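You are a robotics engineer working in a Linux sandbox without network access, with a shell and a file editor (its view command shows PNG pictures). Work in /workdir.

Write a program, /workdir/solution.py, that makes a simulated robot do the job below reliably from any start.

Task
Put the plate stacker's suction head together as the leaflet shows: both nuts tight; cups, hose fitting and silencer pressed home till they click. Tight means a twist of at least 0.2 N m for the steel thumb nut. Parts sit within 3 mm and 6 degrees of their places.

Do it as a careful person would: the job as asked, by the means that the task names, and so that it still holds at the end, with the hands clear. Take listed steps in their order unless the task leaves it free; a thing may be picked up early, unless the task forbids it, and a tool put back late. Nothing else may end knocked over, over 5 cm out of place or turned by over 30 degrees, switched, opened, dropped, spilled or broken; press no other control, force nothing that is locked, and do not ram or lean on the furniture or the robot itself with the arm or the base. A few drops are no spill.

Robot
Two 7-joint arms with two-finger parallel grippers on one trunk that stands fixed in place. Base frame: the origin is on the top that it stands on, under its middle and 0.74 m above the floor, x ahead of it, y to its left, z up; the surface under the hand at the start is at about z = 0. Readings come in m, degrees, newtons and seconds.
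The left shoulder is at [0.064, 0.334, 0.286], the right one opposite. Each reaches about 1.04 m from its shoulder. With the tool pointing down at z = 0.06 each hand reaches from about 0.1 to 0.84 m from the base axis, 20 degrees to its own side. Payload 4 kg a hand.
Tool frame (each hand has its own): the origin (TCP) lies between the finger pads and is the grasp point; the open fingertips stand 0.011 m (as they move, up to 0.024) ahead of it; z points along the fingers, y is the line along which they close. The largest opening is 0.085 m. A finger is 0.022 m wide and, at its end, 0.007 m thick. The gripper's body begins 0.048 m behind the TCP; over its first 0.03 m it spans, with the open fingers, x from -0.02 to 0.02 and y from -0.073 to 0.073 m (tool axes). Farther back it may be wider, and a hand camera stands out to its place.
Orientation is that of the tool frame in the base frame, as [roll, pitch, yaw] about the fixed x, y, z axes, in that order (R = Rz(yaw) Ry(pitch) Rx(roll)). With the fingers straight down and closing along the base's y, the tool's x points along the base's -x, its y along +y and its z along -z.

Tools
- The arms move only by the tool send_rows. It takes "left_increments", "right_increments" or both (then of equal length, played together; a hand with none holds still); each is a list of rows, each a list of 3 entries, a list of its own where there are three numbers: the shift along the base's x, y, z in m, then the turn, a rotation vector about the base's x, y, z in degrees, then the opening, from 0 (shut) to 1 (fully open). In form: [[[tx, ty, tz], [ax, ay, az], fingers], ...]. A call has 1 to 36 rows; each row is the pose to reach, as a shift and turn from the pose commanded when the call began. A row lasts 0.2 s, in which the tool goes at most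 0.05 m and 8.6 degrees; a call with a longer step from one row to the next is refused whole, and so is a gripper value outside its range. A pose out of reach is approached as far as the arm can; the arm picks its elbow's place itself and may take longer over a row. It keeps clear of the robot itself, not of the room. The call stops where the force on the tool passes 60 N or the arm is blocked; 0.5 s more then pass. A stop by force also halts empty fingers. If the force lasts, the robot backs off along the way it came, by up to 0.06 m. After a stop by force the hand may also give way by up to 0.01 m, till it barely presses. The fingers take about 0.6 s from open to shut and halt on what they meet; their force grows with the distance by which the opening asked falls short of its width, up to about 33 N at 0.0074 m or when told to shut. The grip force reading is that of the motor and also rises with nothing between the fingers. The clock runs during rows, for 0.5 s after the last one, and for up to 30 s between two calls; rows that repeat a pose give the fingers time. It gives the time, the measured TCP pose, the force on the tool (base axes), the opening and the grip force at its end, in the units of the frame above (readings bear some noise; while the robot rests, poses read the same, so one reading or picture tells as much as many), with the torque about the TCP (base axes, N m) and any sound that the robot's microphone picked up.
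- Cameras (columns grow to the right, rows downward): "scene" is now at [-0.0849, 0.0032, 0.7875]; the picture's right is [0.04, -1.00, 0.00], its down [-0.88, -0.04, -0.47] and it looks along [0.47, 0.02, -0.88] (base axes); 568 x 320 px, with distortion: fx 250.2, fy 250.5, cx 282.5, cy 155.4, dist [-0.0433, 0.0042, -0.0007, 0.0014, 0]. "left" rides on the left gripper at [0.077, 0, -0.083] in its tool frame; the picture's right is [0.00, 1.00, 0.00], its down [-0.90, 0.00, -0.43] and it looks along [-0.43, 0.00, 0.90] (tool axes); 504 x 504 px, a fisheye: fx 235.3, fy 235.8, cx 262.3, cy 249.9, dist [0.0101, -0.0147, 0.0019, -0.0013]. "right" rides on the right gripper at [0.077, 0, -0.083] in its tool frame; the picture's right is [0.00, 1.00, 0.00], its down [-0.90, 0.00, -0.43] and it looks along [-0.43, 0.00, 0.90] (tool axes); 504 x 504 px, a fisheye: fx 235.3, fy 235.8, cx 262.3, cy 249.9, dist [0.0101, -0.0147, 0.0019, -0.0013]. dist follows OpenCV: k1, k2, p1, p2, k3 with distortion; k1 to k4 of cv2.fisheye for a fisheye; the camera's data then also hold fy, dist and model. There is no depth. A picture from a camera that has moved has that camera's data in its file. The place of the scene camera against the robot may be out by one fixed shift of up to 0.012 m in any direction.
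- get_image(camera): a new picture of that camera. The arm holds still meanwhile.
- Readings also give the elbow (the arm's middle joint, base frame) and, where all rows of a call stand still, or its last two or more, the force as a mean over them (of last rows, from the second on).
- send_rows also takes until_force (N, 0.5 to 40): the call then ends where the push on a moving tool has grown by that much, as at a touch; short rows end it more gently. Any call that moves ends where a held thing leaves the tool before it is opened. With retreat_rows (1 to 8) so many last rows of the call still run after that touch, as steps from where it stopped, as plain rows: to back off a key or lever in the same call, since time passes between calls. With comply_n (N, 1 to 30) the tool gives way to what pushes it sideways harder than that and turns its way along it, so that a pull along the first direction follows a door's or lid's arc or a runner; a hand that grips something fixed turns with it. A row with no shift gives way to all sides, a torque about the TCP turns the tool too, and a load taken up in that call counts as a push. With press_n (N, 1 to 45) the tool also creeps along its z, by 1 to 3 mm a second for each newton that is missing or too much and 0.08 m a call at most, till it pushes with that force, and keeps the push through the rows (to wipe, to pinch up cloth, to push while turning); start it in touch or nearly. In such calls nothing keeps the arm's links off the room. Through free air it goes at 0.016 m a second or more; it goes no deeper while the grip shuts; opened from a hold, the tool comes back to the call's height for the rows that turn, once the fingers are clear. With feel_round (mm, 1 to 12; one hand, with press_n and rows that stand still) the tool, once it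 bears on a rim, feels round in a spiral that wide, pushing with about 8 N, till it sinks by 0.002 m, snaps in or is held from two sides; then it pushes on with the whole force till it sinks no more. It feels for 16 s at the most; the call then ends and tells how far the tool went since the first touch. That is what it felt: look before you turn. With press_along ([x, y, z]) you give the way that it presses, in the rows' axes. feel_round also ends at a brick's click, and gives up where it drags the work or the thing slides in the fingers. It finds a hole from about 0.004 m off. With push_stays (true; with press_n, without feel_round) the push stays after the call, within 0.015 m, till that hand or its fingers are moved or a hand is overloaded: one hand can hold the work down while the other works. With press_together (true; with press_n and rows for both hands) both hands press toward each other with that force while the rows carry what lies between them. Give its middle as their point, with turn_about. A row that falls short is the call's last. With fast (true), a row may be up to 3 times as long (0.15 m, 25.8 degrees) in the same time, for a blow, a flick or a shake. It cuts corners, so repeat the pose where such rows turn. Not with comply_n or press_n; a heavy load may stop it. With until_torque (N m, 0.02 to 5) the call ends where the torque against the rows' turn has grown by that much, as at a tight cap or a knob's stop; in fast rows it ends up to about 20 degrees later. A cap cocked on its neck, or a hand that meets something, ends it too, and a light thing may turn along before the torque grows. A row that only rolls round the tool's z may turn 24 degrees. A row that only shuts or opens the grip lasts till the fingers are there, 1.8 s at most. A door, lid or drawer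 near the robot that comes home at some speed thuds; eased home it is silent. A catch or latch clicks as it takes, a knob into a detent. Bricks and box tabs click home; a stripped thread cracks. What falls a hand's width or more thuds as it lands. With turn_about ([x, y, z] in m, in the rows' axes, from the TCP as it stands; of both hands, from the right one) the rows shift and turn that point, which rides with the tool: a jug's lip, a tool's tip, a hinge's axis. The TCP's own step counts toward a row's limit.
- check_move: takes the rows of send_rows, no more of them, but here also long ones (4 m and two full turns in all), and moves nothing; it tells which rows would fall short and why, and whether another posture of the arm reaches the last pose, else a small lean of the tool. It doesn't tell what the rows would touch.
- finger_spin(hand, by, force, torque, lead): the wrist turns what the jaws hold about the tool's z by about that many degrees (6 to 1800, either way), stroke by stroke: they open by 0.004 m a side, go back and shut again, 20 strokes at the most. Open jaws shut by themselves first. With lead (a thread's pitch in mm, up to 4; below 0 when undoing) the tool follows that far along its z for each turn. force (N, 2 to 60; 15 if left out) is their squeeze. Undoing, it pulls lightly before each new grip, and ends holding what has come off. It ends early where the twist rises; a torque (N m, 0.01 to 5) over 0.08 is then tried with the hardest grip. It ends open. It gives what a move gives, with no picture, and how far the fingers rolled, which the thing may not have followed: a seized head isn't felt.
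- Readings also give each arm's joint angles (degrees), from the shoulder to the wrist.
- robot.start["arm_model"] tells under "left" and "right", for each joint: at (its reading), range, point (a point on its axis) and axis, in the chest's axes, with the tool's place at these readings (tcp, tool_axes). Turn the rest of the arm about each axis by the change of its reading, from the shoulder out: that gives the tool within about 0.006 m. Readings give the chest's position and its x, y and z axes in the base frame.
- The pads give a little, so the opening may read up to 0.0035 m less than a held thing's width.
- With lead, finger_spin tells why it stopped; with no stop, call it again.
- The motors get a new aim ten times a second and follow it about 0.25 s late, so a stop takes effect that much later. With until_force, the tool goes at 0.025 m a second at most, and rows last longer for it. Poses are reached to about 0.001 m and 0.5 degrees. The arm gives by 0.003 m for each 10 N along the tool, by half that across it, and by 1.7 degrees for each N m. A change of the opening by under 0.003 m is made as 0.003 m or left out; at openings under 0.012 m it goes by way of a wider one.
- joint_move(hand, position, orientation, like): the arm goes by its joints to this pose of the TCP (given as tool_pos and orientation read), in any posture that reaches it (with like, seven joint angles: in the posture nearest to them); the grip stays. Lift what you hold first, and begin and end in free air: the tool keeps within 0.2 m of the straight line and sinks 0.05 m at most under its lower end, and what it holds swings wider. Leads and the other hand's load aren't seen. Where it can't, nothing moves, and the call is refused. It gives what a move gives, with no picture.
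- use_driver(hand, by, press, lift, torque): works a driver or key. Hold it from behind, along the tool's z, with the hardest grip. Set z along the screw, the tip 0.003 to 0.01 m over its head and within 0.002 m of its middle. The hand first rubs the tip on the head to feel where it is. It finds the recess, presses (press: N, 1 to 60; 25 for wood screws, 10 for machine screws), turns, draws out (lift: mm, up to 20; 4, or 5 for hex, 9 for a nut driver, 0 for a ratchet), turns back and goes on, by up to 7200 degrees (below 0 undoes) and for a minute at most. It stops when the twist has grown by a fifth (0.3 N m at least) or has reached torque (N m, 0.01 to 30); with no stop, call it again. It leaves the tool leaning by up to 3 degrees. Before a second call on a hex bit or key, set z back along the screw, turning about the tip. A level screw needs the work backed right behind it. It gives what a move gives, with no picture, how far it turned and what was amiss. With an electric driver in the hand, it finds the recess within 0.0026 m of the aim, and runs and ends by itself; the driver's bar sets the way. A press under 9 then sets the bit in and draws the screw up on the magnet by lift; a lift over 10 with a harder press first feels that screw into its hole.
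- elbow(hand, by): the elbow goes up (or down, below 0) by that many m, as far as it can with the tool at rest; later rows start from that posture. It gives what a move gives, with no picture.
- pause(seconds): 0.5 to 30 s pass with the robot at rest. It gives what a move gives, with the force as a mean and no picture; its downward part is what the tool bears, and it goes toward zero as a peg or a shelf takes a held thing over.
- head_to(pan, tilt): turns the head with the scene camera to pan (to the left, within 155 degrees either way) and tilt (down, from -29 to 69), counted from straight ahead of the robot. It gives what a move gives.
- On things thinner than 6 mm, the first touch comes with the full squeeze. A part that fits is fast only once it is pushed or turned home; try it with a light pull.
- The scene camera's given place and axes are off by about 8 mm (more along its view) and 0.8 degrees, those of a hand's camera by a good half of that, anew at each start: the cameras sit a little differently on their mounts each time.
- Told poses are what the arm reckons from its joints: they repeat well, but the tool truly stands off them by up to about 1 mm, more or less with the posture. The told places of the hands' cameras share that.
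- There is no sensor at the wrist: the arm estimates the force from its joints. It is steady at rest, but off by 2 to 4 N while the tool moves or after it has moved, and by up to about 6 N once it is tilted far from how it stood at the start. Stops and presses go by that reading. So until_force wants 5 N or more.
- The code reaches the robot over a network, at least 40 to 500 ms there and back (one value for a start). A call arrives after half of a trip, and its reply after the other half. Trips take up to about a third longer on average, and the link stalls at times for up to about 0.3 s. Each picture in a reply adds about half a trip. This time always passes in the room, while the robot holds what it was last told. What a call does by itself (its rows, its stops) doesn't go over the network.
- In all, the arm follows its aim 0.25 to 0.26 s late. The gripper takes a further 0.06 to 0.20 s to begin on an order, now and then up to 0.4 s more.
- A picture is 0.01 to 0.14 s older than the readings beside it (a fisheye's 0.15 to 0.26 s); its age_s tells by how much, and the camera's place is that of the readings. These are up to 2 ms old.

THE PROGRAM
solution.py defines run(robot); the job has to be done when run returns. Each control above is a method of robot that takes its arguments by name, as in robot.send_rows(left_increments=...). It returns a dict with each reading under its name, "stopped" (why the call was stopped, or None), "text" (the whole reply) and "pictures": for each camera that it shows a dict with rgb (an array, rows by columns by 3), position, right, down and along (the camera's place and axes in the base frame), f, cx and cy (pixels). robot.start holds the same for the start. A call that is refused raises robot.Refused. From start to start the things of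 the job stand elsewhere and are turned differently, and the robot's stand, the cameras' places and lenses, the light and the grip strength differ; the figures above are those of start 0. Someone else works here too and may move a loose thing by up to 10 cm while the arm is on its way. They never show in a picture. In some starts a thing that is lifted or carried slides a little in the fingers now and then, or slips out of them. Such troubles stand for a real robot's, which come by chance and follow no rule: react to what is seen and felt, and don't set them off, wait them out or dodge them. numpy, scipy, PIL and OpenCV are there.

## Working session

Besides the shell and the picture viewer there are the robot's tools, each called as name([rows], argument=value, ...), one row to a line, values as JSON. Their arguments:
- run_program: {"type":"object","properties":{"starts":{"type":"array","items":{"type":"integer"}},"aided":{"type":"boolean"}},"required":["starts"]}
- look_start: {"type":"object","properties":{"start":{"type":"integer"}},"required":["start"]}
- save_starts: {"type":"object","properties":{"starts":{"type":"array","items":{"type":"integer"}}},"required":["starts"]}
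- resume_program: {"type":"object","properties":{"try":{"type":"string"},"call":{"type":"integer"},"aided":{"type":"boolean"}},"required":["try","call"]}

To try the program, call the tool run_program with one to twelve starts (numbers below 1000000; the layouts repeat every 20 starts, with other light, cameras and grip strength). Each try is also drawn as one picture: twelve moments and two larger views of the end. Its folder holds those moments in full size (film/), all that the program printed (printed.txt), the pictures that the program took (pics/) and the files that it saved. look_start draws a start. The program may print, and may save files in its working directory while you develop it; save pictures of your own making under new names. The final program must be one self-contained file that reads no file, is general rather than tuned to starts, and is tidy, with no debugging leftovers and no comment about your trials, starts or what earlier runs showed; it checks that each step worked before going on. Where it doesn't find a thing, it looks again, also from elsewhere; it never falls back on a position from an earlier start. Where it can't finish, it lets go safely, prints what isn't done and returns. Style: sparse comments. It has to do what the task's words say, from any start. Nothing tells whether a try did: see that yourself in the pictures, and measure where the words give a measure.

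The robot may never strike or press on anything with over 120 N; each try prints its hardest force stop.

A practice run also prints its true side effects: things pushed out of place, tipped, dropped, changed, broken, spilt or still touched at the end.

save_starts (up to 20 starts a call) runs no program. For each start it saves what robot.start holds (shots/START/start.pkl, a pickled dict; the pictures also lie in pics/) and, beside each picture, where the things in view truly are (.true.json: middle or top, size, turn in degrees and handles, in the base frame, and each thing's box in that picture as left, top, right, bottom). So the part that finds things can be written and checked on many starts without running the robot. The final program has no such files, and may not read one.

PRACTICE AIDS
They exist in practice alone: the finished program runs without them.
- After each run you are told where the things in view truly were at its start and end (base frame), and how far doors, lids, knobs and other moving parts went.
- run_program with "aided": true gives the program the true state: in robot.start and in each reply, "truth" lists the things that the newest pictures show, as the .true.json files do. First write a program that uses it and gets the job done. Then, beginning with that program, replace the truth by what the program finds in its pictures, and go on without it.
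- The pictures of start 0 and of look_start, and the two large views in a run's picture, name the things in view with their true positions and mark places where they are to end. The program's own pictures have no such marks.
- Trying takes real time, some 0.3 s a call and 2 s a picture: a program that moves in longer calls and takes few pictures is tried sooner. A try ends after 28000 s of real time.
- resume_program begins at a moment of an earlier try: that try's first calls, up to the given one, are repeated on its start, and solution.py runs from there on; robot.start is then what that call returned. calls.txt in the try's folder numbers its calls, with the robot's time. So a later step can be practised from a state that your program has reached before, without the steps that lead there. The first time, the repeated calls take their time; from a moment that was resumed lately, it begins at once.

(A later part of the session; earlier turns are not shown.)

```bash
cd /workdir && cat src/e3_sight.py
```

```text
# ---------------------------------------------------------------- finding parts

# Per skin: weight, mean and spread of log brightness, log red/green and log blue/green, all relative to the table.
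LOOKS = {
    TABLE: [(3.0, (0, 0, 0), (0.08, 0.016, 0.022))],
    SHADE: [(0.4, (-0.35, 0.005, -0.01), (0.2, 0.025, 0.04))],
    STEEL: [(0.6, (-0.1, -0.085, 0.19), (0.42, 0.03, 0.05)), (0.4, (-0.55, -0.02, 0.05), (0.28, 0.035, 0.07))],
    DARK: [(1.0, (-0.95, -0.06, 0.16), (0.35, 0.04, 0.08)), (0.3, (-1.8, 0, 0.05), (0.5, 0.1, 0.2))],
    PLEATS: [(0.5, (-0.2, -0.03, 0.08), (0.3, 0.022, 0.04))],
    BRASS: [(0.6, (-0.3, 0.14, -0.7), (0.35, 0.06, 0.22)), (0.4, (-1.1, 0.24, -1.0), (0.5, 0.13, 0.38))],
    BRONZE: [(0.5, (-0.5, 0.22, -0.3), (0.3, 0.07, 0.11))],
    BLUE: [(1.0, (-0.55, -0.55, 0.68), (0.4, 0.16, 0.16))],
    RED: [(1.0, (-0.65, 0.74, -0.4), (0.45, 0.16, 0.22))],
}
MAY_SHOW = [(TABLE, SHADE, 1), (STEEL, SHADE, 1), (STEEL, DARK, 0.6), (STEEL, PLEATS, 0.5), (DARK, STEEL, 0.3), (PLEATS, SHADE, 0.5),
            (PLEATS, STEEL, 0.3), (BRASS, BRONZE, 0.4), (BRONZE, BRASS, 0.2)]
PASSES_FOR = {TABLE: [TABLE], STEEL: [STEEL, DARK, BLUE, PLEATS, TABLE], BLUE: [BLUE, DARK], DARK: [DARK, STEEL],
              PLEATS: [PLEATS, STEEL, DARK], BRASS: [BRASS, BRONZE, DARK], BRONZE: [BRONZE, BRASS],
              RED: [RED, BRONZE, DARK], PAPER: list(range(SHADE)), OTHER: list(range(SHADE))}
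RANGE = 0.4


def grown(mask, by):
    return cv2.dilate(mask.astype(np.uint8), cv2.getStructuringElement(cv2.MORPH_ELLIPSE, (2 * by + 1,) * 2)) > 0


def backdrop(view, shapes):
    """Per pixel the distance to the nearest of the shapes, its skin, and whether that is a raised level top."""
    h, w = view.rgb.shape[:2]
    uv = np.stack(np.meshgrid(np.arange(0.5, w, 2), np.arange(0.5, h, 2)), -1)
    rays = view.rays(uv)
    depth, skin = np.full(uv.shape[:2], 9.0, np.float32), np.full(uv.shape[:2], OTHER, np.uint8)
    for shape in shapes + view.robot:
        away, size = shape.pose.p - view.cam.p, np.linalg.norm(shape.half)
        i = np.nonzero(rays @ away > (np.sqrt(away @ away - size ** 2) if away @ away > size ** 2 else -np.inf))
        far = shape.hit(view.cam.p, rays[i])
        skin[i] = np.where(far < depth[i], shape.skin, skin[i])
        depth[i] = np.minimum(far, depth[i])
    skin[~view.inside(uv, 3)], depth[~view.inside(uv, 3)] = OTHER, 0
    height = np.float32(view.cam.p[2] + depth * rays[..., 2])
    level = np.uint8((cv2.morphologyEx(height, cv2.MORPH_GRADIENT, np.ones((3, 3))) < 5e-5) & (height > 0.01))
    return [cv2.resize(layer, (w, h), interpolation=cv2.INTER_NEAREST) for layer in (depth, skin, level)]


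def bare_tops(view, tops):
    """How likely each pixel of the steel tops shows nothing but the top, whose shine changes smoothly; nan elsewhere."""
    light, bare = np.log(view.rgb + 4).mean(-1), np.full(tops.shape, np.nan, np.float32)
    _, labels, stats, _ = cv2.connectedComponentsWithStats(np.uint8(tops))
    for label in 1 + np.flatnonzero(stats[1:, 4] > 800):
        at = np.nonzero(labels == label)
        y, x = ((axis - axis.mean()) / 100 for axis in at)
        terms = np.column_stack([x ** a * y ** b for a in range(4) for b in range(4 - a)])
        off = light[at] - np.median(light[at])
        for scale in (0.3, 0.15, 0.08, 0.05):
            weighted = terms.T / (1 + (off / scale) ** 2) ** 2
            off = light[at] - terms @ np.linalg.solve(weighted @ terms + 0.01 * np.eye(10), weighted @ light[at])
        bare[at] = np.maximum(np.exp(-0.5 * (off / 0.08) ** 2), 0.5 * np.exp(-0.5 * (off / 0.28) ** 2) * (off < 0))
    return bare


def skin_odds(view, table):
    """How likely each pixel shows each skin, with the light taken from the table around it."""
    log = np.log(view.rgb + 4)
    colour = np.dstack([log.mean(-1), log[..., 0] - log[..., 1], log[..., 2] - log[..., 1]])
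    colour -= np.median(colour[table], 0)
    plain = np.float32(table & (np.abs(colour) < (0.45, 0.04, 0.055)).all(-1))[..., None]
    small = cv2.resize(np.dstack([colour * plain, plain]), (63, 63), interpolation=cv2.INTER_AREA)
    light = cv2.resize(cv2.GaussianBlur(small, (0, 0), 2.5), colour.shape[1::-1])
    colour -= light[..., :3] / (light[..., 3:] + 0.02)
    odds = np.array([sum(weight / np.prod(spread) * np.exp(-0.5 * (((colour - np.float32(mean)) / np.float32(spread)) ** 2).sum(-1))
                         for weight, mean, spread in LOOKS[skin]) for skin in sorted(LOOKS)], np.float32)
    odds /= odds.sum(0) + 0.02
    mixed = odds.copy()
    for skin, look, share in MAY_SHOW:
        mixed[skin] += share * odds[look]
    return mixed[:SHADE]


def appraise(view, shapes, keen=False):
    """Notes in the view how much each pixel speaks for each skin and against what the shapes would show there.

    A keen look also notices steel on steel tops, but shadows there with it.
    """
    view.depth, skin, level = backdrop(view, shapes)
    table = (skin == TABLE) & (view.depth < 0.6)
    odds = skin_odds(view, table if table.sum() > 500 else skin < PAPER)
    near = {s: grown(skin == s, 7 if s == OTHER else 2) for s in PASSES_FOR}
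    passes = np.zeros(odds.shape, bool)
    for s, mask in near.items():
        passes[PASSES_FOR[s]] |= mask
    passes[[STEEL, DARK, PLEATS]] |= near[BLUE] & near[TABLE]
    bare = bare_tops(view, (level > 0) & np.isin(skin, (STEEL, DARK)) & ~near[OTHER] & keen)
    expected = np.where(passes, odds, 0).max(0) * np.nan_to_num(bare, nan=1)
    odds[[STEEL, DARK, PLEATS]] *= 1 - 0.7 * np.nan_to_num(bare) ** 2
    view.gain = np.float16(np.log(odds + 0.05) - np.log(expected + 0.05))
    view.gain[:, skin >= PAPER] = 0
    view.table = np.float16(odds[TABLE])
    return view


def paint(view, kind, pose):
    """The pixels that the part would cover in the picture, and their skins."""
    uv = view.project(pose(kind.pieces))
    corner = np.floor(uv.min((0, 1))).astype(int)
    w, h = np.ceil(uv.max((0, 1))).astype(int) - corner + 1
    patch = np.zeros((h, w), np.uint8)
    eye = pose.local(view.cam.p)[2]
    for i in np.argsort([-abs((a[1] + b[1]) / 2 - eye) for a, b, _ in kind.sections]):
        cv2.fillConvexPoly(patch, cv2.convexHull(np.int32((uv[i] - corner) * 16)), kind.sections[i][2], shift=4)
    rows, columns = np.nonzero(patch)
    return rows + corner[1], columns + corner[0], patch[rows, columns]


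def evidence(view, kind, pose, shifts, taken=None):
    """The gain of each pixel of the part for each shift of it; nan where it is hidden."""
    middle = pose(kind.length / 2 * EZ)
    rows, columns, skins = paint(view, kind, pose)
    thin = 1 + len(rows) // 500
    du, dv = np.int32(np.round(view.project(middle + shifts) - view.project(middle))).T
    h, w = view.depth.shape
    at = np.clip(rows[::thin] + dv[:, None], 0, h - 1), np.clip(columns[::thin] + du[:, None], 0, w - 1)
    gain = np.float32(view.gain[skins[::thin], at[0], at[1]])
    hidden = view.depth[at] < np.linalg.norm(middle - view.cam.p) - 0.6 * np.abs(kind.pieces).max() - 0.005
    return np.where(hidden if taken is None else hidden | taken[at], np.nan, gain), thin


def support(views, kind, pose, shifts, taken):
    total = np.zeros(len(shifts))
    for view in views:
        gain, thin = evidence(view, kind, pose, shifts, taken.get(view))
        total += np.nansum(gain, 1) * thin
    return total


def verdict(view, part):
    """Whether the part shows where it is believed to be: its mean gain, or None where the view cannot tell."""
    if not watching([view], part.middle):
        return None
    gain = evidence(view, part.kind, part.pose, grid(0.002, 0.001))[0]
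    gain = gain[np.nansum(gain, 1).argmax()]
    telling = np.abs(np.nan_to_num(gain)) > 0.5
    return float(gain[telling].mean()) if telling.mean() > 0.4 else None


def watching(views, point):
    found = []
    for view in views:
        uv, far = view.project(point), np.linalg.norm(point - view.cam.p)
        if far < RANGE and view.inside(uv, 15) and view.depth[int(uv[1]), int(uv[0])] > far - 0.02:
            found.append(view)
    return found


def witnesses(views, part):
    """The newest view, and the three nearest of the others that show something at the part's place."""
    near = sorted(watching(views[1:], part.middle), key=lambda view: np.linalg.norm(view.cam.p - part.middle))
    return views[:1] + list(itertools.islice((view for view in near if (verdict(view, part) or 0) > -1), 3))


def covered(view, parts):
    mask = np.zeros(view.depth.shape, bool)
    for part in parts:
        if view.inside(view.project(part.middle), -80):
            rows, columns, _ = paint(view, part.kind, part.pose)
            mask[np.clip(rows, 0, mask.shape[0] - 1), np.clip(columns, 0, mask.shape[1] - 1)] = True
    return mask


def blobs(view, parts):
    """Patches that neither the station nor a known part accounts for: their ray, area and share of each skin."""
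    odd = (view.gain[1:].max(0) > 1.5) & ~grown(covered(view, parts), 3) & (view.depth < RANGE)
    odd = cv2.morphologyEx(np.uint8(odd), cv2.MORPH_CLOSE, np.ones((3, 3), np.uint8))
    odd = cv2.morphologyEx(odd, cv2.MORPH_OPEN, np.ones((3, 3), np.uint8))
    n, labels, stats, centres = cv2.connectedComponentsWithStats(odd)
    for i in 1 + np.argsort(-stats[1:, 4]):
        mask = labels == i
        area = stats[i, 4] * (np.median(view.depth[mask]) / view.f[0]) ** 2
        if area > 1.1e-4:
            yield view.rays(centres[i]), area, np.bincount(view.gain[1:, mask].argmax(0) + 1, minlength=8) / mask.sum()


def levels(fixtures, point):
    """Heights of the tops under and next to a point."""
    rays = unit(np.array([(x, y, -1) for x in (-0.004, 0, 0.004) for y in (-0.004, 0, 0.004)]))
    tops = 2 + np.min([s.hit(np.r_[point[:2], 2], rays) for s in fixtures if s.skin < PAPER], 0) * rays[:, 2]
    return {round(z, 3) for z in tops if -0.01 < z < 0.08}


def rests_along(view, ray, kinds, fixtures, taken):
    """Resting parts that may account for what the view shows along the ray: a few of each sort, the best first."""
    def at_height(z):
        return view.cam.p + ray * (z - view.cam.p[2]) / min(ray[2], -0.1)

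    floors = [z for z in set().union(*(levels(fixtures, at_height(z)) for z in (0.01, 0.025, 0.04, 0.06, 0.08)))
              if z in levels(fixtures, at_height(z + 0.012))]
    guesses, kept, counts = [], [], collections.Counter()
    for kind in kinds:
        shifts = grid(0.07, 0.005) if kind is PLATE else grid(0.014, 0.002)
        for rest, z in itertools.product(kind.rests(), floors + [0.012] * (kind is PLATE)):
            pose = rest.shifted(at_height(z + rest(kind.length / 2 * EZ)[2]) * (1, 1, 0) + z * EZ)
            total = support([view], kind, pose, shifts, taken)
            guesses.append((total.max(), Part(kind, pose.shifted(shifts[total.argmax()]))))
    guesses.sort(key=lambda guess: -guess[0])
    for total, part in guesses:
        sort = part.kind, round(part.pose.axis[2])
        counts[sort] += 1
        if counts[sort] <= 4 and total > 0.3 * guesses[0][0]:
            kept.append(part)
    return kept


def identify(views, ray, kinds, fixtures, others):
    """The resting part that best accounts for what the first view shows along the ray; kinds holds their odds."""
    taken = {views[0]: covered(views[0], others)}
    guesses = rests_along(views[0], ray, kinds, fixtures, taken)
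    if not guesses:
        return None
    views = witnesses(views, guesses[0])
    taken.update({view: covered(view, others) for view in views[1:]})
    part = max(guesses, key=lambda part: score(views, part, taken) * kinds[part.kind] * (1 if part.upright else 0.9))
    part.range = min(np.linalg.norm(view.cam.p - part.middle) for view in views) if len(views) > 2 else RANGE
    return part if part.kind not in GREY or any(sharpness(view, part) > 0.55 for view in views) else None


def scrutinise(views, suspect, kinds, fixtures, others):
    """The part, at rest or leaning, that views from several sides show at the suspect's place, if there is one."""
    taken = {view: covered(view, others) for view in views}
    shapes = fixtures + [shape for other in others for shape in other.shapes()]
    guesses = [suspect] + rests_along(views[0], unit(suspect.middle - views[0].cam.p), kinds, fixtures, taken)
    guesses.sort(key=lambda part: -settle(views, part, taken))
    for kind in {part.kind for part in guesses}:
        guesses += unrested(views, next(part for part in guesses if part.kind is kind), taken)
    merits = {}
    for part in guesses:
        share = refine(views, part, shapes)
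        sunk = min(clearance(shapes, part.surface(0.004)[None])[0] + 0.0015, 0)
        colour = support(views, part.kind, part.pose, np.zeros((1, 3)), taken)[0]
        area = sum(len(paint(view, part.kind, part.pose)[0]) for view in views)
        if share + min(colour / area, 0.8) / 2 > 0.76 and sunk > -0.004:
            merits[part] = colour * share * np.exp(sunk / 0.006) * (0.88 if part.askew else 1)
    return max(merits, key=merits.get, default=None)


def unrested(views, part, taken):
    """The part at the heights and leans that the views back best, whatever may hold it there."""
    kind, ray = part.kind, unit(part.middle - views[0].cam.p)
    along = [ray * (z - part.middle[2]) / ray[2] for z in np.arange(0.005, 0.1, 0.005)]
    shifts = (grid(0.004, 0.004)[:, None] + along).reshape(-1, 3)
    limit = np.radians(40 if kind is PLATE else 180)
    poses = [part.moved(np.r_[0, 0, 0, part.pose.R @ v]) for v in grid(limit, limit / 8) if np.linalg.norm(v) < 1.01 * limit]
    totals = np.array([support(views, kind, pose, shifts, taken) for pose in poses])
    found = []
    for i in np.argsort(-totals.max(1)):
        if len(found) < 3 and all(angle(poses[i].axis, other.pose.axis) > 50 for other in found):
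            found.append(Part(kind, poses[i].shifted(shifts[totals[i].argmax()])))
    for part, (turned, step) in itertools.product(found, ((8, 0.002), (4, 0.001), (2, 0.001), (2, 0.001))):
        shifts = grid(2 * step, step, np.arange(-2, 3) * step)
        turns = grid(1, 1, (-1, 0, 1) if kind is PLATE else (0,)) * np.radians(turned) * (0.5 if kind is PLATE else 1)
        poses = [part.moved(np.r_[0, 0, 0, part.pose.R @ v]) for v in turns]
        totals = np.array([support(views, kind, pose, shifts, taken) for pose in poses])
        i, k = np.unravel_index(totals.argmax(), totals.shape)
        part.pose, part.askew = poses[i].shifted(shifts[k]), True
    return found


def settle(views, part, taken):
    """Shifts and turns the part on its support to where the views back it best."""
    for reach, yaws in ((0.006, (0,)), (0.002, (0, -7, 7)), (0.001, (0, -3, 3))):
        shifts = grid(reach, 0.001)
        level = abs(part.pose.axis[2]) > 0.99 and part.kind is not PLATE
        poses = [part.moved(np.r_[0, 0, 0, 0, 0, np.radians(yaw) * (0.3 if part.kind is PLATE else 1)]) for yaw in yaws[:1 if level else 3]]
        totals = np.array([support(views, part.kind, pose, shifts, taken) for pose in poses])
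        i, k = np.unravel_index(totals.argmax(), totals.shape)
        part.pose = poses[i].shifted(shifts[k])
    return totals.max()


def sharpness(view, part):
    """How much of the part's outline lies on edges of the picture, from 0 to 1."""
    points, tangents = part_edges(view, part.kind, part.pose, [])
    if len(points) < 10:
        return 0.5
    steps = view.steps(*view.normals(part.pose(points), tangents @ part.pose.R.T), np.array([-0.7, 0, 0.7])).max(1)
    return float((steps / (steps + 8)).mean())


def score(views, part, taken):
    return settle(views, part, taken) * np.mean([sharpness(view, part) for view in views]) ** 3


def likely_kinds(area, shares):
    kinds = [BUSH, SILENCER] * int(shares[BRASS] + shares[BRONZE] > 0.25) + [CUP] * int(shares[RED] > 0.25)
    kinds += [FITTING] * int(shares[BLUE] > 0.15) + GREY * int(shares[[STEEL, DARK, PLEATS]].sum() > 0.6 and area < 0.0025)
    return kinds + [PLATE] * int(area > 0.0016 and shares[[STEEL, DARK]].sum() > 0.7)


def part_edges(view, kind, pose, shapes):
    points, tangents = kind.edges(pose.local(view.cam.p))
    seen = view.in_sight(pose(points), shapes) & view.in_sight(pose(points), [s.placed(pose) for s in kind.core], 0.0004)
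    return points[seen], tangents[seen]


def refine(views, part, shapes, spread=None, reaches=(3, 2, 1.5)):
    """Fits the part's outline to the views; all but the first may be off by a little. Returns the share that fits."""
    def place(v, i):
        return part.moved(v).shifted(v[3 + 3 * i:6 + 3 * i] * (i > 0)), views[i].cam

    if spread is None:
        spread = np.r_[0.002, 0.002, 0.002 if part.askew else 0.0005, np.radians([4 if part.askew else 0.4] * 2 + [4])]
    spread = np.r_[spread, [0.0005] * 3 * (len(views) - 1)]
    v, share = fit_edges(views, place, lambda v, i: part_edges(views[i], part.kind, place(v, i)[0], shapes),
                         np.zeros(len(spread)), spread, reaches)
    part.pose = part.moved(v)
    return share


def measure(views, part, others, shapes):
    views = witnesses(views, part)
    if not part.askew and not part.racked:
        settle(views, part, {view: covered(view, others) for view in views})
    return refine(views[:3], part, shapes)


def shows_at(view, part, shapes):
    """Whether the part's outline shows in the picture at its height, give or take a little."""
    trial = Part(part.kind, part.pose)
    share = refine([view], trial, shapes, np.r_[0.0007, 0.0007, 0.002, np.radians([1, 1, 0.3])], (2.5, 1.5))
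    return share > 0.45 and np.linalg.norm(trial.middle - part.middle) < 0.0022


def bar_offset(view, station, shapes):
    """How far the bar shows from where it is reckoned to be; this takes out the error of the arm's posture."""
    visible = station_edges(view, station, bar_outline(), shapes)
    v, share = fit_edges([view], lambda v, i: (station.shifted(v), view.cam), lambda v, i: visible, np.zeros(3),
                         [0.001] * 3, (2.5, 1.5))
    return v if share > 0.5 and len(visible[0]) > 40 else np.zeros(3)


def find_leaflet(views, station):
    """The middle of the leaflet's lower edge: there is table in front of it and beside it, but not on it."""
    slope = turn(np.radians(30) * EY)
    edge = [(0, y, 0.004) for y in np.linspace(-0.2, 0.2, 21)]
    sides = np.array([(0, y, z) for y in (-0.21, 0.21) for z in np.linspace(0.01, 0.08, 8)])
    inner = np.vstack([np.add(edge, 0.004 * EZ), sides * (1, 0.975, 1)]) @ slope.T
    outer = np.vstack([np.add(edge, -0.008 * EX), (sides * (1, 1.025, 1)) @ slope.T])
    pose, best = station * Pose((0.24, 0, 0)), 0.0
    for shifts, yaws in ((grid(0.12, 0.008), range(-16, 17, 2)), (grid(0.008, 0.002), (-1, -0.5, 0, 0.5, 1))):
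        scores = np.zeros((len(yaws), len(shifts)))
        for view, (i, yaw) in itertools.product(views, enumerate(yaws)):
            turned = Pose(pose.p, about_z(yaw) @ pose.R)
            table = np.float32(view.table) * (view.depth > 0.12) * (view.depth < 2)
            clear = np.float32(view.depth > 0.12)
            a, b = (view.project(turned(points) + shifts[:, None]) for points in (outer, inner))
            scores[i] += ((sample(table, a) - sample(table, b)) * sample(clear, a) * sample(clear, b)).sum(1)
        i, k = np.unravel_index(scores.argmax(), scores.shape)
        pose, best = Pose(pose.p + shifts[k], about_z(yaws[i]) @ pose.R), scores.max()
    return pose if best > 25 else None
```

```bash
cd /workdir && cat src/f_arm.py src/g_cell.py
```

```text
# ---------------------------------------------------------------- one arm

class Arm:
    """Poses are in the frame of the measured station; bias leads from the arm's own readings to it.

    held is the part in the hand, with its pose in the tool's frame.
    """

    def __init__(self, robot, side):
        self.robot, self.side = robot, side
        self.chain = Chain(robot.start['arm_model'][side], np.array(robot.start['chest position']))
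        self.outward = np.sign(self.chain.foot[1]) * self.chain.signs[0]
        self.bias = np.zeros(3)
        self.read(robot.start)
        self.aim, self.grip = self.told, 1.0
        self.mount = Pose(CAMERA_AT, (self.told.inv() * camera_pose(robot.start['pictures'][side])).R)
        self.held, self.parked, self.snapped = None, False, False

    def read(self, reply):
        def of(name):
            return reply[f'{self.side}_{name}']
        self.reply = reply
        self.told = Pose(of('tool_pos'), Rotation.from_euler('xyz', of('orientation'), degrees=True).as_matrix())
        self.q = np.radians(of('joint angles'))
        self.width, self.force = of('grip_width'), np.array(of('wrist_force'))

    @property
    def pose(self):
        return self.told.shifted(self.bias)

    @property
    def goal(self):
        return self.aim.shifted(self.bias)

    def call(self, control, aim, **arguments):
        try:
            reply = getattr(self.robot, control)(**arguments)
        except self.robot.Refused as refusal:
            raise Refusal(f'{control} was refused: {refusal}') from None
        self.read(reply)
        self.parked = False
        self.snapped |= 'snap' in str(reply.get('heard'))
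        astray = aim is None or reply['stopped'] or any('out of reach' in key for key in reply)
        self.aim = self.told if astray else aim
        if self.held and (self.width < 0.004 or 'left the tool' in str(reply['stopped'])):
            self.held = None
            raise Trouble('it slipped out of the fingers')
        return reply

    def rows(self, goal, step):
        shift, twist = goal.p - self.goal.p, np.degrees(rotvec(goal.R @ self.aim.R.T))
        n = int(np.clip(np.ceil(max(np.linalg.norm(shift) / step, np.linalg.norm(twist) / 6)), 1, 30))
        return [[(shift * k / n).tolist(), (twist * k / n).tolist(), self.grip] for k in range(1, n + 1)]

    def line(self, goal, step=0.025, hold=0, **options):
        rows = self.rows(goal, step)
        aim = None if 'press_n' in options else goal.shifted(-self.bias)
        return self.call('send_rows', aim, **{f'{self.side}_increments': rows + rows[-1:] * hold}, **options)

    def descend(self, goal, force=8, step=0.003):
        """Goes on till it bears on something; returns how far above the goal that was."""
        self.line(goal, step, until_force=force)
        return self.pose.p[2] - goal.p[2]

    def press(self, force):
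        return self.line(self.goal, hold=4, press_n=force, press_along=[0, 0, -1])

    def rise(self, height):
        return self.line(self.goal.shifted(height * EZ), 0.012)

    def set_width(self, width):
        self.grip = float(np.clip(width / 0.085, 0, 1))
        return self.line(self.goal)

    def swing(self, q):
        pose = self.chain.pose(q)
        orientation = Rotation.from_matrix(pose.R).as_euler('xyz', degrees=True)
        return self.call('joint_move', pose, hand=self.side, position=pose.p.tolist(), orientation=orientation.tolist(),
                         like=np.degrees(q).tolist())

    def column(self):
        return rod(self.chain.foot * (1, 1, 0), self.chain.foot + 0.175 * EZ, 0.047, pad=0.004)

    def upright(self):
        """The room that the upper arm takes when it is parked."""
        return rod(self.chain.foot + 0.1 * EZ, self.chain.foot + 0.56 * EZ, 0.062)

    def shapes(self):
        points = self.chain.forward(self.q[None])[0][0]
        return [self.column(), rod(points[1], points[3], 0.058), rod(points[3], points[5], 0.055),
                rod(points[5], self.pose((0, 0, -0.1)), 0.048), block((-40, 100), (-75, 75), (-170, 24)).placed(self.pose)]

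    def spheres(self, width=None):
        points, radii = gripper_spheres(self.width if width is None else width)
        extra = self.held.surface(0.012) if self.held else np.zeros((0, 3))
        return np.vstack([points, extra]), np.r_[radii, np.zeros(len(extra))]


# ---------------------------------------------------------------- moving about the station

SWIVELS = (0, 25, -25, 50, -50, 75, -75)


def stack(poses):
    return np.array([pose.p for pose in poses]), np.array([pose.R for pose in poses])


def spread_out(points, p, R):
    return points @ R.transpose(0, 2, 1) + p[:, None]


def between(a, b, step, joints=7):
    return np.linspace(a, b, int(np.abs(b - a)[:joints].max() / step) + 2)


class Cell:
    """Both arms, what stands around them, and moves that keep clear of it."""

    def __init__(self, robot):
        self.robot = robot
        self.arms = [Arm(robot, 'left'), Arm(robot, 'right')]
        self.station = self.plate = None
        self.fixtures = POST + UNSEEN
        self.leaflet, self.shadow = [], []
        self.parts, self.views = [], []
        self.failed, self.cleared, self.viewpoints = [], [], []

    def other(self, arm):
        return self.arms[arm is self.arms[0]]

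    def scenery(self, but=()):
        return self.fixtures + self.leaflet + self.shadow + [s for part in self.parts if part not in but for s in part.shapes()]

    def obstacles(self, arm, but=()):
        rival = self.other(arm)
        return self.scenery(but) + [rival.column(), rival.upright()]

    def loose(self, kind=None):
        return [part for part in self.parts if not part.fixed and kind in (None, part.kind)]

    def unlisted(self, kind, sure=False):
        """How many parts of the kind are not listed, or not listed as sure."""
        return STOCK[kind] - sum(part.kind is kind and (part.sure or not sure) for part in self.parts)

    def is_new(self, part):
        return (all(shape.distance(part.middle) > 0.002 for other in self.parts for shape in other.shapes())
                and all(np.linalg.norm(part.middle - place) > 0.015 for place in self.cleared))

    def observe(self, view):
        """Brings the list of loose parts up to date with a new picture."""
        appraise(view, self.scenery(self.loose()))
        self.views = [view] + self.views[:19]
        for part in self.loose():
            gain = verdict(view, part)
            far = np.linalg.norm(part.middle - view.cam.p) / part.range
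            if gain is not None and (gain < -1.2 if part.sure else gain < -0.3 or far < (1.1 if gain < 0.8 else 0.9)):
                self.parts.remove(part)
                if gain > -1.5:
                    self.recognise(unit(part.middle - view.cam.p), ALIKE[part.kind])
        for ray, area, shares in blobs(view, self.loose()):
            self.recognise(ray, likely_kinds(area, shares))

    def recognise(self, ray, kinds):
        odds = {kind: 1 if self.unlisted(kind) > 0 else 0.5 for kind in kinds if self.unlisted(kind, sure=True) > 0}
        part = identify(self.views, ray, odds, self.scenery(self.loose()), self.loose())
        if part and (verdict(self.views[0], part) or 0) > 0.8 and self.is_new(part):
            self.parts.append(part)

    def limb_gap(self, arm, q, shapes):
        points = arm.chain.forward(q)[0]
        return clearance(shapes + [BEHIND_POST], *limb_spheres(points), enough=0.06)

    def postures(self, arm, poses, rises, near=None):
        """For each pose the best joint angles at the last of the rises above it, and their cost."""
        chain, (p, R) = arm.chain, stack(poses)
        q, good = chain.postures(p, R, SWIVELS)
        n = q.shape[1]
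        q, good, p, R = q.reshape(-1, 7), good.ravel(), np.repeat(p, n, 0), np.repeat(R, n, 0)
        good &= q[:, 0] * arm.outward > np.radians(-80)
        cost = np.where(good, 0.5 * np.abs(q[:, 2]) + 0.15 * np.abs(q[:, 4]) + 0.3 * (q[:, 5] < 0), np.inf)
        shapes = self.fixtures + self.leaflet + [self.other(arm).column(), self.other(arm).upright()]
        for rise in (0, *rises):
            i = np.flatnonzero(np.isfinite(cost) & (chain.margins(q).min(1) > 0))
            if not len(i):
                return q[::n], np.full(len(poses), np.inf)
            q[i], reached = chain.track(q[i], p[i] + rise * EZ, R[i])
            margin, gap = chain.margins(q[i]), self.limb_gap(arm, q[i], shapes)
            penalty = (np.maximum(1 - margin / (25, 15, 25, 10, 25, 15, 25), 0) ** 2).sum(1) + (0.06 - gap) * 10
            good = reached & (margin > (6, 6, 6, 1.5, 6, 4, 6)).all(1) & (gap > 0.01)
            cost, before = np.full(len(q), np.inf), cost
            cost[i] = np.where(good, before[i] + penalty / (1 + len(rises)), np.inf)
        cost += 0.12 * np.abs(q - (arm.q if near is None else near)).max(1)
        best = cost.reshape(-1, n).argmin(1) + n * np.arange(len(poses))
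        return q[best], cost[best]

    def gaps(self, arm, q):
        """How far the arm and its load stay from all else in each of the postures."""
        points, _, R = arm.chain.forward(q)
        shapes = self.scenery() + self.other(arm).shapes()
        local, radii = arm.spheres()
        hand = clearance(shapes + [arm.column()], spread_out(local, points[:, -1], R), radii)
        return np.minimum(hand, self.limb_gap(arm, q, shapes))

    def detours(self, arm, q):
        """Postures around q through which a way may lead: higher up, tucked in and swung aside."""
        chain, rises = arm.chain, np.array([0.05, 0.12, 0.22])[:, None]
        pose = chain.pose(q)
        higher = chain.track(np.tile(q, (3, 1)), pose.p + rises * EZ, np.tile(pose.R, (3, 1, 1)), 6)[0]
        tucked = np.r_[q[0], np.radians([-5, 0, 95, 0, 90]), q[6]]
        swung = [p + np.radians([pan, 0, 0, 0, 0, 0, 0]) for p in (*higher, tucked) for pan in (0, 20, -20, 50, -50)]
        swung = np.clip(swung, chain.low + 0.04, chain.high - 0.04)
        return swung[self.gaps(arm, swung) > 0.012]

    def waypoints(self, arm, goal):
        """The shortest clear way to a posture, in pieces that the robot will not bend much."""
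        nodes = np.vstack([arm.q, goal, self.detours(arm, arm.q), self.detours(arm, goal)])
        lengths = np.linalg.norm((nodes[:, None] - nodes) * (1, 1, 1, 1, 0.5, 0.5, 0.3), axis=-1) + 0.2
        needs = np.minimum(self.gaps(arm, nodes) - 0.002, 0.02)

        @functools.cache
        def clear(i, k):
            return self.gaps(arm, between(nodes[i], nodes[k], 0.04)).min() >= min(needs[i], max(needs[k], 0))

        while True:
            before, way = dijkstra(lengths, indices=0, return_predecessors=True)[1], [1]
            if before[1] < 0:
                raise Trouble(f'there is no clear way for the {arm.side} arm')
            while way[0]:
                way.insert(0, before[way[0]])
            blocked = next((leg for leg in zip(way, way[1:]) if not clear(*leg)), None)
            if not blocked:
                return [q for i, k in zip(way, way[1:]) for q in between(nodes[i], nodes[k], 1.1, 6)[1:]]
            lengths[blocked] = np.inf

    def travel(self, arm, goal):
        """Goes by the joints to a posture in free air, after the other arm has made way."""
        if not self.other(arm).parked:
            self.park(self.other(arm))
        self.follow(arm, goal)

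    def follow(self, arm, goal):
        """Where the robot refuses a joint move, a piece of the same way is gone in rows."""
        for _ in range(10):
            try:
                for q in self.waypoints(arm, goal):
                    if arm.swing(q)['stopped']:
                        raise Trouble(arm.reply['stopped'])
                return
            except Refusal:
                far = np.abs(q - arm.q).max()
                if arm.line(arm.chain.pose(arm.q + (q - arm.q) * min(1, 0.3 / far)), 0.015)['stopped']:
                    raise Trouble(arm.reply['stopped']) from None
                if far < 0.3 and np.allclose(q, goal):
                    return
        raise Trouble(f'the {arm.side} arm does not get there')

    def park(self, arm):
        self.follow(arm, np.r_[np.radians([85 * arm.outward, 0, 0, 100, 0, 80]), np.clip(arm.q[6], -2.6, 2.6)])
        arm.parked = True

    def look(self, arm):
        """A picture from the arm's camera at rest."""
        picture = self.robot.get_image(camera=arm.side)['pictures'][arm.side]
        own = [s.placed(arm.pose) for s in sum(gripper_shapes(arm.width), [])]
        body = own + [arm.column()] + self.other(arm).shapes()
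        return View(picture, arm.pose * arm.mount, arm.pose, arm.width, body)

    def vantage(self, arm, point, distance, avoid, slant):
        """A posture from which the camera sees the point well, at that slant and from another side than the places to avoid."""
        poses, costs = [], []
        for yaw, tilt, aside in itertools.product(range(0, 360, 30), (-25, -10, 5, 20), (0.0, 0.35)):
            R = attitude(yaw, tilt)
            ray = R @ turn(aside * EY) @ arm.mount.axis
            poses.append(Pose(point - distance * ray - R @ arm.mount.p, R))
            same = sum(max(0.0, 1 - angle(ray, point - place) / (30 + slant)) for place in avoid)
            costs.append(((angle(ray, -EZ) - slant) / (40 - slant / 2)) ** 2 + 0.3 * aside + abs(tilt) / 150 + 2 * same)
        p, R = stack(poses)
        shapes = self.obstacles(arm) + [arm.column()]
        local, radii = arm.spheres(0.085)
        free = clearance(shapes, spread_out(local, p, R), radii) > 0.02
        back = unit(p + R @ arm.mount.p - point)
        blocked = sum(np.any([s.hit(point + 0.02 * d + 0.012 * EZ, back) < distance for s in self.fixtures + shapes[-6:]], 0)
                      for d in (EX, -EX, EY, -EY))
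        q, cost = self.postures(arm, poses, ())
        cost = np.where(free, cost + costs + 0.4 * blocked, np.inf)
        return q[cost.argmin()], cost.min()

    def look_at(self, point, distance, avoid=(), slant=0):
        options = [(*self.vantage(arm, point, distance, avoid, slant), arm) for arm in self.arms if not arm.held]
        for q, cost, arm in sorted(options, key=lambda option: option[1] + 0.5 * option[2].parked):
            if np.isfinite(cost):
                with contextlib.suppress(Trouble):
                    self.travel(arm, q)
                    if arm.width < 0.08:
                        arm.set_width(0.085)
                    return self.look(arm)
        return None

    def find_station(self):
        """Finds the blue fixture plate roughly with the scene camera."""
        self.park(self.arms[1])
        self.park(self.arms[0])
        for pan in (None, 0, 35, -35):
            if pan is not None:
                self.robot.head_to(pan=pan, tilt=62)
            picture = self.robot.get_image(camera='scene')['pictures']['scene']
            pose = rough_station(View(picture, camera_pose(picture)))
            if pose:
                return self.set_station(pose)
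        raise Trouble('the fixture was not found')

    def set_station(self, pose):
        self.station = pose
        self.fixtures = POST + [s.placed(pose) for s in FIXTURES]
        self.leaflet = leaflet_shapes(pose * Pose((0.24, 0, 0)), spare=0.04)

    def calibrate(self, arm, first):
        """Measures from turned views of the bar how the camera sits on the hand, and where the bar is for this arm."""
        views = []
        side = np.sign(arm.chain.foot[1])
        for yaw, y, z, tilt in ((0, 0.0, 0.13, 0), (90, 0.0, 0.15, 0), (180, 0.0, 0.13, 0), (150, 0.02, 0.17, -15)):
            poses = [self.station * Pose((0, y * side + dy, z), attitude(yaw * s, tilt)) for s in (1, -1) for dy in (0, -0.05 * side)]
            q, cost = self.postures(arm, poses, ())
            if np.isfinite(cost.min()):
                self.travel(arm, q[(cost + (0, 0.5, 0, 0.5)).argmin()])
                arm.set_width(0.085)
                views.append(self.look(arm))
        if len(views) < 3:
            raise Trouble('the bar is out of reach')
        mount, bar, share = fit_mount(views, arm.mount, self.station)
        if share < 0.6:
            raise Trouble('the bar does not show as expected')
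        arm.mount = mount
        if first:
            self.set_station(Pose(bar.p * (1, 1, 0), bar.R))
        arm.bias = arm.bias + self.station.p - bar.p
        for view in views:
            view.cam = view.tool.shifted(self.station.p - bar.p) * mount
        return views

    def survey(self):
        self.find_station()
        views = [view for arm in self.arms for view in self.calibrate(arm, arm is self.arms[0])]
        leaflet = find_leaflet([appraise(view, self.fixtures) for view in views], self.station)
        if leaflet:
            self.leaflet = leaflet_shapes(leaflet)
        self.parts = [Part(STEM, self.station * Pose(place), True) for place in STEM_RACK]
        self.plate = Part(PLATE, self.station * PLATE_REST, True)
        self.plate.fixed = True
        self.parts.append(self.plate)
        self.shadow = [PLATE_SHADOW.placed(self.station)]
        for view in views:
            self.observe(view)

    def examine(self, suspect):
        """Looks at a doubtful part from three sides and lists anew what is truly there."""
        views, place = [], suspect.middle
        for slant in (0, 45, 45):
            view = self.look_at(place, 0.2, self.viewpoints[-5:] if slant else (), slant)
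            if view:
                views.append(appraise(view, self.scenery(self.loose()), keen=True))
                self.viewpoints.append(view.cam.p)
        self.views, self.parts = views + self.views, [part for part in self.parts if part is not suspect]
        kinds = [kind for kind in ALIKE[suspect.kind] if self.unlisted(kind) > 0] or [suspect.kind]
        part = views and scrutinise(views, suspect, kinds, self.scenery(self.loose()), self.loose())
        if not part:
            self.cleared.append(place)
            return None
        part.sure = True
        self.parts.append(part)
        return part

    def scan(self, kind, point, distance, avoid=()):
        """Looks around the point for a missing part, and examines whatever might be one."""
        view = self.look_at(point, distance, avoid)
        if not view:
            return None
        racked = [Part(STEM, self.station * Pose(place), True) for place in STEM_RACK if kind is STEM]
        self.parts += [part for part in racked if self.is_new(part) and shows_at(view, part, self.scenery())]
        self.observe(view)
        fixtures, others = self.scenery(self.loose()), self.loose()
        for ray, area, shares in list(blobs(appraise(view, fixtures, keen=True), others)):
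            if kind in likely_kinds(area, shares) and self.unlisted(kind) > 0:
                for suspect in rests_along(view, ray, [kind], fixtures, {view: covered(view, others)})[:1]:
                    if self.is_new(suspect) and ((verdict(view, suspect) or 0) > 0.5 or sharpness(view, suspect) > 0.55):
                        self.examine(suspect)
        for other in self.loose():
            doubtful = other.kind is not kind and not other.sure and (self.failed or self.unlisted(other.kind) < 0)
            if doubtful and other.kind in ALIKE[kind] and self.unlisted(kind) > 0 and watching([view], other.middle):
                self.examine(other)
        return view

    def failures(self, part):
        return sum(np.linalg.norm((pose.p - part.middle)[:2]) < 0.05 for pose in self.failed)

    def candidates(self, kind, near):
        """The parts of a kind. When those listed run out, the table is searched from near outward, and again from other sides."""
        spots = self.station(np.array(list(itertools.product((-0.3, -0.14, 0.0, 0.15, 0.3), np.linspace(-0.5, 0.5, 6), [0]))))
        spots = sorted([near * (1, 1, 0), *spots], key=lambda spot: np.linalg.norm(spot - near))
        places, offered = collections.defaultdict(list), []
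        for distance, (i, spot) in itertools.product((0.27, 0.22), enumerate(spots)):
            while fresh := [part for part in self.loose(kind) if all(np.linalg.norm(part.middle - p) > 0.015 for p in offered)]:
                part = min(fresh, key=lambda part: self.failures(part) // 2 + np.linalg.norm(part.middle - self.station.p))
                offered.append(part.middle)
                yield part
            if self.unlisted(kind, sure=True) < 1:
                return
            view = self.scan(kind, spot, distance, places[i])
            places[i] += [view.cam.p] if view else []
        self.cleared = []
```

```bash
cd /workdir && cat src/h_planner.py
```

```text
# ---------------------------------------------------------------- choosing how to take a part and set it down

HOVER = 0.05


class Stance:
    """One way to have the tool at a part: the part's pose, the tool's, the opening, and the posture above it."""

    def __init__(self, part, tool, opening, cost):
        self.part, self.tool, self.opening, self.cost, self.q = part, tool, opening, cost, None


class Plan:
    """Its aim is to seat the part, to stage it on the table or to drag it; onward is the cost of what remains."""

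    def __init__(self, aim, arm, grasp, pick, place):
        self.aim, self.arm, self.grasp, self.pick, self.place, self.onward = aim, arm, grasp, pick, place, 20.0
        self.cost = grasp.cost + pick.cost + place.cost + 0.4 * arm.parked


def rolled(kind, pose):
    """The poses that a part's symmetry makes equal; on a lying part some have their y axis level."""
    if kind is not PLATE:
        y = unit(np.cross(EZ, pose.axis)) if abs(pose.axis[2]) < 0.97 else unit(np.cross(pose.axis, EX))
        pose = Pose(pose.p, np.column_stack([np.cross(y, pose.axis), y, pose.axis]))
    return [pose * Pose(R=about_z(roll)) for roll in kind.rolls]


def verticals(poses):
    return np.array([np.r_[pose.R[2], pose.p[2]] for pose in poses]).reshape(-1, 4)


def leanings(ups, grasp):
    """The cost of the hand's lean for each of the part's verticals; inf where it leans too far or meets the table."""
    _, y, z = (ups[:, :3] @ grasp.tool.R).T
    low = (ups[:, :3] @ grasp.corners.T).min(1) + ups[:, 3]
    return np.where((z < -0.45) & (np.abs(y) < 0.3) & (low > 0.0009), 1.5 * (1 + z) + 4 * np.abs(y), np.inf)


def free_stances(grasp, poses, shapes, margins=(0.0,), shift=None):
    """Those of the part's poses at which the hand, open by a margin, can come down from above and go on by shift."""
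    leans = leanings(verticals(poses), grasp)
    pairs, best = [(poses[i], poses[i] * grasp.tool) for i in np.flatnonzero(np.isfinite(leans))], {}
    way = [rise * EZ for rise in (0, 0.006, 0.016, 0.03, HOVER)]
    way += [] if shift is None else [*np.linspace(0.2 * shift, shift, 5), shift + 0.02 * EZ, shift + HOVER * EZ]
    for rank, margin in enumerate(margins if pairs else ()):
        opening = min(0.085, grasp.width + 2 * margin)
        local, radii = gripper_spheres(opening)
        p, R = stack([tool for _, tool in pairs])
        points = spread_out(local, p, R)
        raised = [s for s in shapes if s.skin != TABLE]
        gaps = np.array([clearance(raised, points + offset, radii + 0.003 * (radii > 0.01), 0.012) for offset in way])
        for i in np.flatnonzero((gaps.min(0) > 0.0009) & ((points[..., 2] - radii).min(1) > 0.0007)):
            cost = 1.5 * (1 - min(gaps[1:, i].min() / 0.007, 1)) ** 2 + 0.4 * rank + leans[np.isfinite(leans)][i]
            if i not in best or cost < best[i].cost:
                best[i] = Stance(*pairs[i], opening, cost)
    return list(best.values())


def best_stance(cell, arm, stances, rise, near=None):
    if not stances:
        return None
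    p, R = stack([s.tool for s in stances])
    local, radii = gripper_spheres(stances[0].opening)
    points = spread_out(local[radii > 0], p, R)
    columns = [a.column() for a in cell.arms] + [cell.other(arm).upright()]
    gaps = np.minimum(*(clearance(columns, points + up * EZ, radii[radii > 0]) for up in (0, rise)))
    q, cost = cell.postures(arm, [s.tool for s in stances], (rise / 2, rise), near)
    cost = np.where(gaps > 0.004, cost + [s.cost for s in stances] + 30 * (0.03 - gaps), np.inf)
    for failed in cell.failed:
        cost += 1.5 * (np.linalg.norm(p - failed.p, axis=1) < 0.03) * ((R * failed.R).sum((1, 2)) > 2.7)
    i = cost.argmin()
    if not np.isfinite(cost[i]):
        return None
    chosen = Stance(stances[i].part, stances[i].tool, stances[i].opening, cost[i])
    chosen.q = q[i]
    return chosen


def best_hand(cell, stances):
    options = [(arm, stance) for arm in cell.arms for stance in [best_stance(cell, arm, stances, HOVER)] if stance]
    return min(options, key=lambda option: option[1].cost + option[0].parked, default=(None, None))


def free_spots(cell, part, toward):
    """Places on the table with room around them, the handiest first and well apart from each other."""
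    room = part.kind.size + 0.06
    spots = cell.station(grid(0.45, 0.025))
    shapes = [s for s in cell.scenery([part]) if s.skin != TABLE] + [arm.column() for arm in cell.arms]
    gaps = clearance(shapes, spots[:, None] + 0.008 * EZ, enough=room)
    reach = np.array([np.abs(np.linalg.norm((spots - arm.chain.foot)[:, :2], axis=1) - 0.45) for arm in cell.arms])
    cost = 8 * (room - gaps) + np.maximum(reach - 0.12, 0).sum(0) + 0.5 * np.linalg.norm(spots - toward, axis=1)
    cost[(gaps < room - 0.04) | (TABLE_TOP.distance(cell.station.local(spots) - 0.05 * EZ) > -0.049)] = np.inf
    while np.isfinite(cost.min()):
        spot = spots[cost.argmin()]
        cost[np.linalg.norm(spots - spot, axis=1) < 0.1] = np.inf
        yield spot


class Planner:
    """Ways to bring one part somewhere with one hand, from where it is or from any of the given poses."""

    def __init__(self, cell, part, poses=None):
        self.cell, self.part, self.kind, self.shapes = cell, part, part.kind, cell.scenery([part])
        self.starts = [start for pose in poses or [part.pose] for start in rolled(part.kind, pose)]
        self.picks = functools.cache(self.picks)

    def picks(self, grasp):
        stances = free_stances(grasp, self.starts, self.shapes, (0.007, 0.004, 0.002))
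        return [(arm, pick) for arm in self.cell.arms for pick in [best_stance(self.cell, arm, stances, HOVER)] if pick]

    def plan(self, aim, choices, goals, rise=HOVER):
        """The cheapest way to one of the goal poses, coming down from rise above it. A few of each list of grasps are tried."""
        ends, least, plans = [pose for goal in goals for pose in rolled(self.kind, goal)], {}, []
        sides = verticals(self.starts), verticals(ends)
        for grasps in choices:
            costs = ((g, g.cost + sum(leanings(ups, g).min(initial=np.inf) for ups in sides)) for g in grasps)
            least.update(itertools.islice((entry for entry in costs if np.isfinite(entry[1])), 0, 5, 2))
        for grasp in sorted(least, key=least.get):
            if len(plans) > 9 or any(plan.cost < least[grasp] + 0.8 for plan in plans):
                break
            poses = [pose.shifted(grasp.short * EZ) for pose in ends]
            places = free_stances(grasp, poses, self.shapes, (0.003,)) if self.picks(grasp) else []
            for arm, pick in self.picks(grasp) if places else ():
                place = best_stance(self.cell, arm, places, rise, pick.q)
                plans += [Plan(aim, arm, grasp, pick, place)] if place else []
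        return min(plans, key=lambda plan: plan.cost, default=None)

    def seating(self, seat):
        return self.plan('seat', self.kind.seating_grasps(), [self.cell.station * seat.pose], seat.rise)

    def setting_down(self, goals):
        return self.plan('stage', self.kind.staging_grasps(), goals)

    def staging(self, seat):
        """A plan that sets the part down on the table where and how it is best seated from, or else best turned from."""
        spots = list(itertools.islice(free_spots(self.cell, self.part, self.cell.station(seat.pose.p)), 7))
        plans, (upright, lying) = [], self.kind.steady_rests()
        topples = self.part.pose.axis[2] < -0.7 and self.kind is not NUT
        let_go = [self.kind.tipped(rest) for rest in lying] if topples else lying
        for rests, goals in ((upright, upright), (lying, let_go)):
            anyhow = self.setting_down([goal.shifted(spot) for goal in goals for spot in spots[:3]])
            for spot in spots if anyhow else ():
                there = Planner(self.cell, self.part, [rest.shifted(spot) for rest in rests])
                onward = there.seating(seat) or rests is lying and there.setting_down([rest.shifted(spot) for rest in upright])
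                if not onward:
                    continue
                i = np.argmax([rest.axis @ onward.pick.part.axis for rest in rests])
                plan = self.setting_down([goals[i].shifted(spot)])
                if plan:
                    plan.onward = onward.cost + 4 * (onward.aim == 'stage')
                    plans.append(plan)
                    if plan.onward < 4 or len(plans) > 2:
                        return min(plans, key=lambda plan: plan.onward + 0.5 * plan.cost)
        if not anyhow and self.part.pose.axis[2] < -0.95:
            anyhow = self.setting_down([self.kind.resting(frame_of(-EZ)).shifted(spot) for spot in spots[:2]])
        return min(plans, key=lambda plan: plan.onward + 0.5 * plan.cost, default=anyhow)

    def ways_out(self):
        """Level shifts that keep the part off everything, first those that leave it the most room."""
        points = self.part.surface(0.005)
        shapes = [s for s in self.shapes if top_of(s) > points[:, 2].min() + 0.003] + [arm.column() for arm in self.cell.arms]
        shifts = np.array([far * about_z(yaw) @ EX for far in (0.02, 0.04, 0.065) for yaw in range(0, 360, 15)])
        gaps = np.array([clearance(shapes, points + share * shifts[:, None], enough=0.05) for share in np.linspace(0, 1, 9)])
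        ends = self.cell.station.local(self.part.middle + shifts) * (1, 1, 0) - 0.04 * EZ
        free = (gaps.min(0) > min(gaps[0, 0], 0) - 0.001) & (TABLE_TOP.distance(ends) < -0.039)
        return [shifts[i] for i in np.argsort(0.1 * np.linalg.norm(shifts, axis=1) - gaps[-1]) if free[i]]

    def dragging(self):
        """A plan that draws the part into the open with the shut fingertips on its top."""
        body, heights = self.part.shapes(), np.arange(0.003, self.kind.length, 0.005)
        above = self.part.pose(heights[:, None] * EZ) * (1, 1, 0) + EZ
        tops = {tuple(np.round(p - (min(s.hit(p, -EZ) for s in body) - 0.0012) * EZ, 4)) for p in above}
        poses = [Pose(top, about_z(yaw)) for top in tops for yaw in range(0, 360, 15)]
        for shift, tilt in itertools.product(self.ways_out()[:12], (0, 25, -25, 45)):
            grasp = Grasp(tool_at(attitude(0, tilt), 0.0, 0.0, -11 * np.sign(tilt), 0), 0.0)
            stances = free_stances(grasp, [s.part for s in free_stances(grasp, poses, body)], self.shapes, shift=shift)
            for stance in stances:
                stance.cost += 30 * np.linalg.norm(stance.part.p - self.part.middle)
            arm, pick = best_hand(self.cell, stances)
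            if pick:
                return Plan('drag', arm, grasp, pick, Stance(self.part.pose.shifted(shift), pick.tool.shifted(shift), 0.0, 0.0))
        return None

    def best(self, seat):
        direct = self.seating(seat)
        staged = None if direct and direct.cost < 5.5 and not self.part.askew else self.staging(seat)
        if direct and not (staged and (self.part.askew or staged.onward + 1.2 < direct.cost)):
            return direct
        return staged or self.dragging()
```

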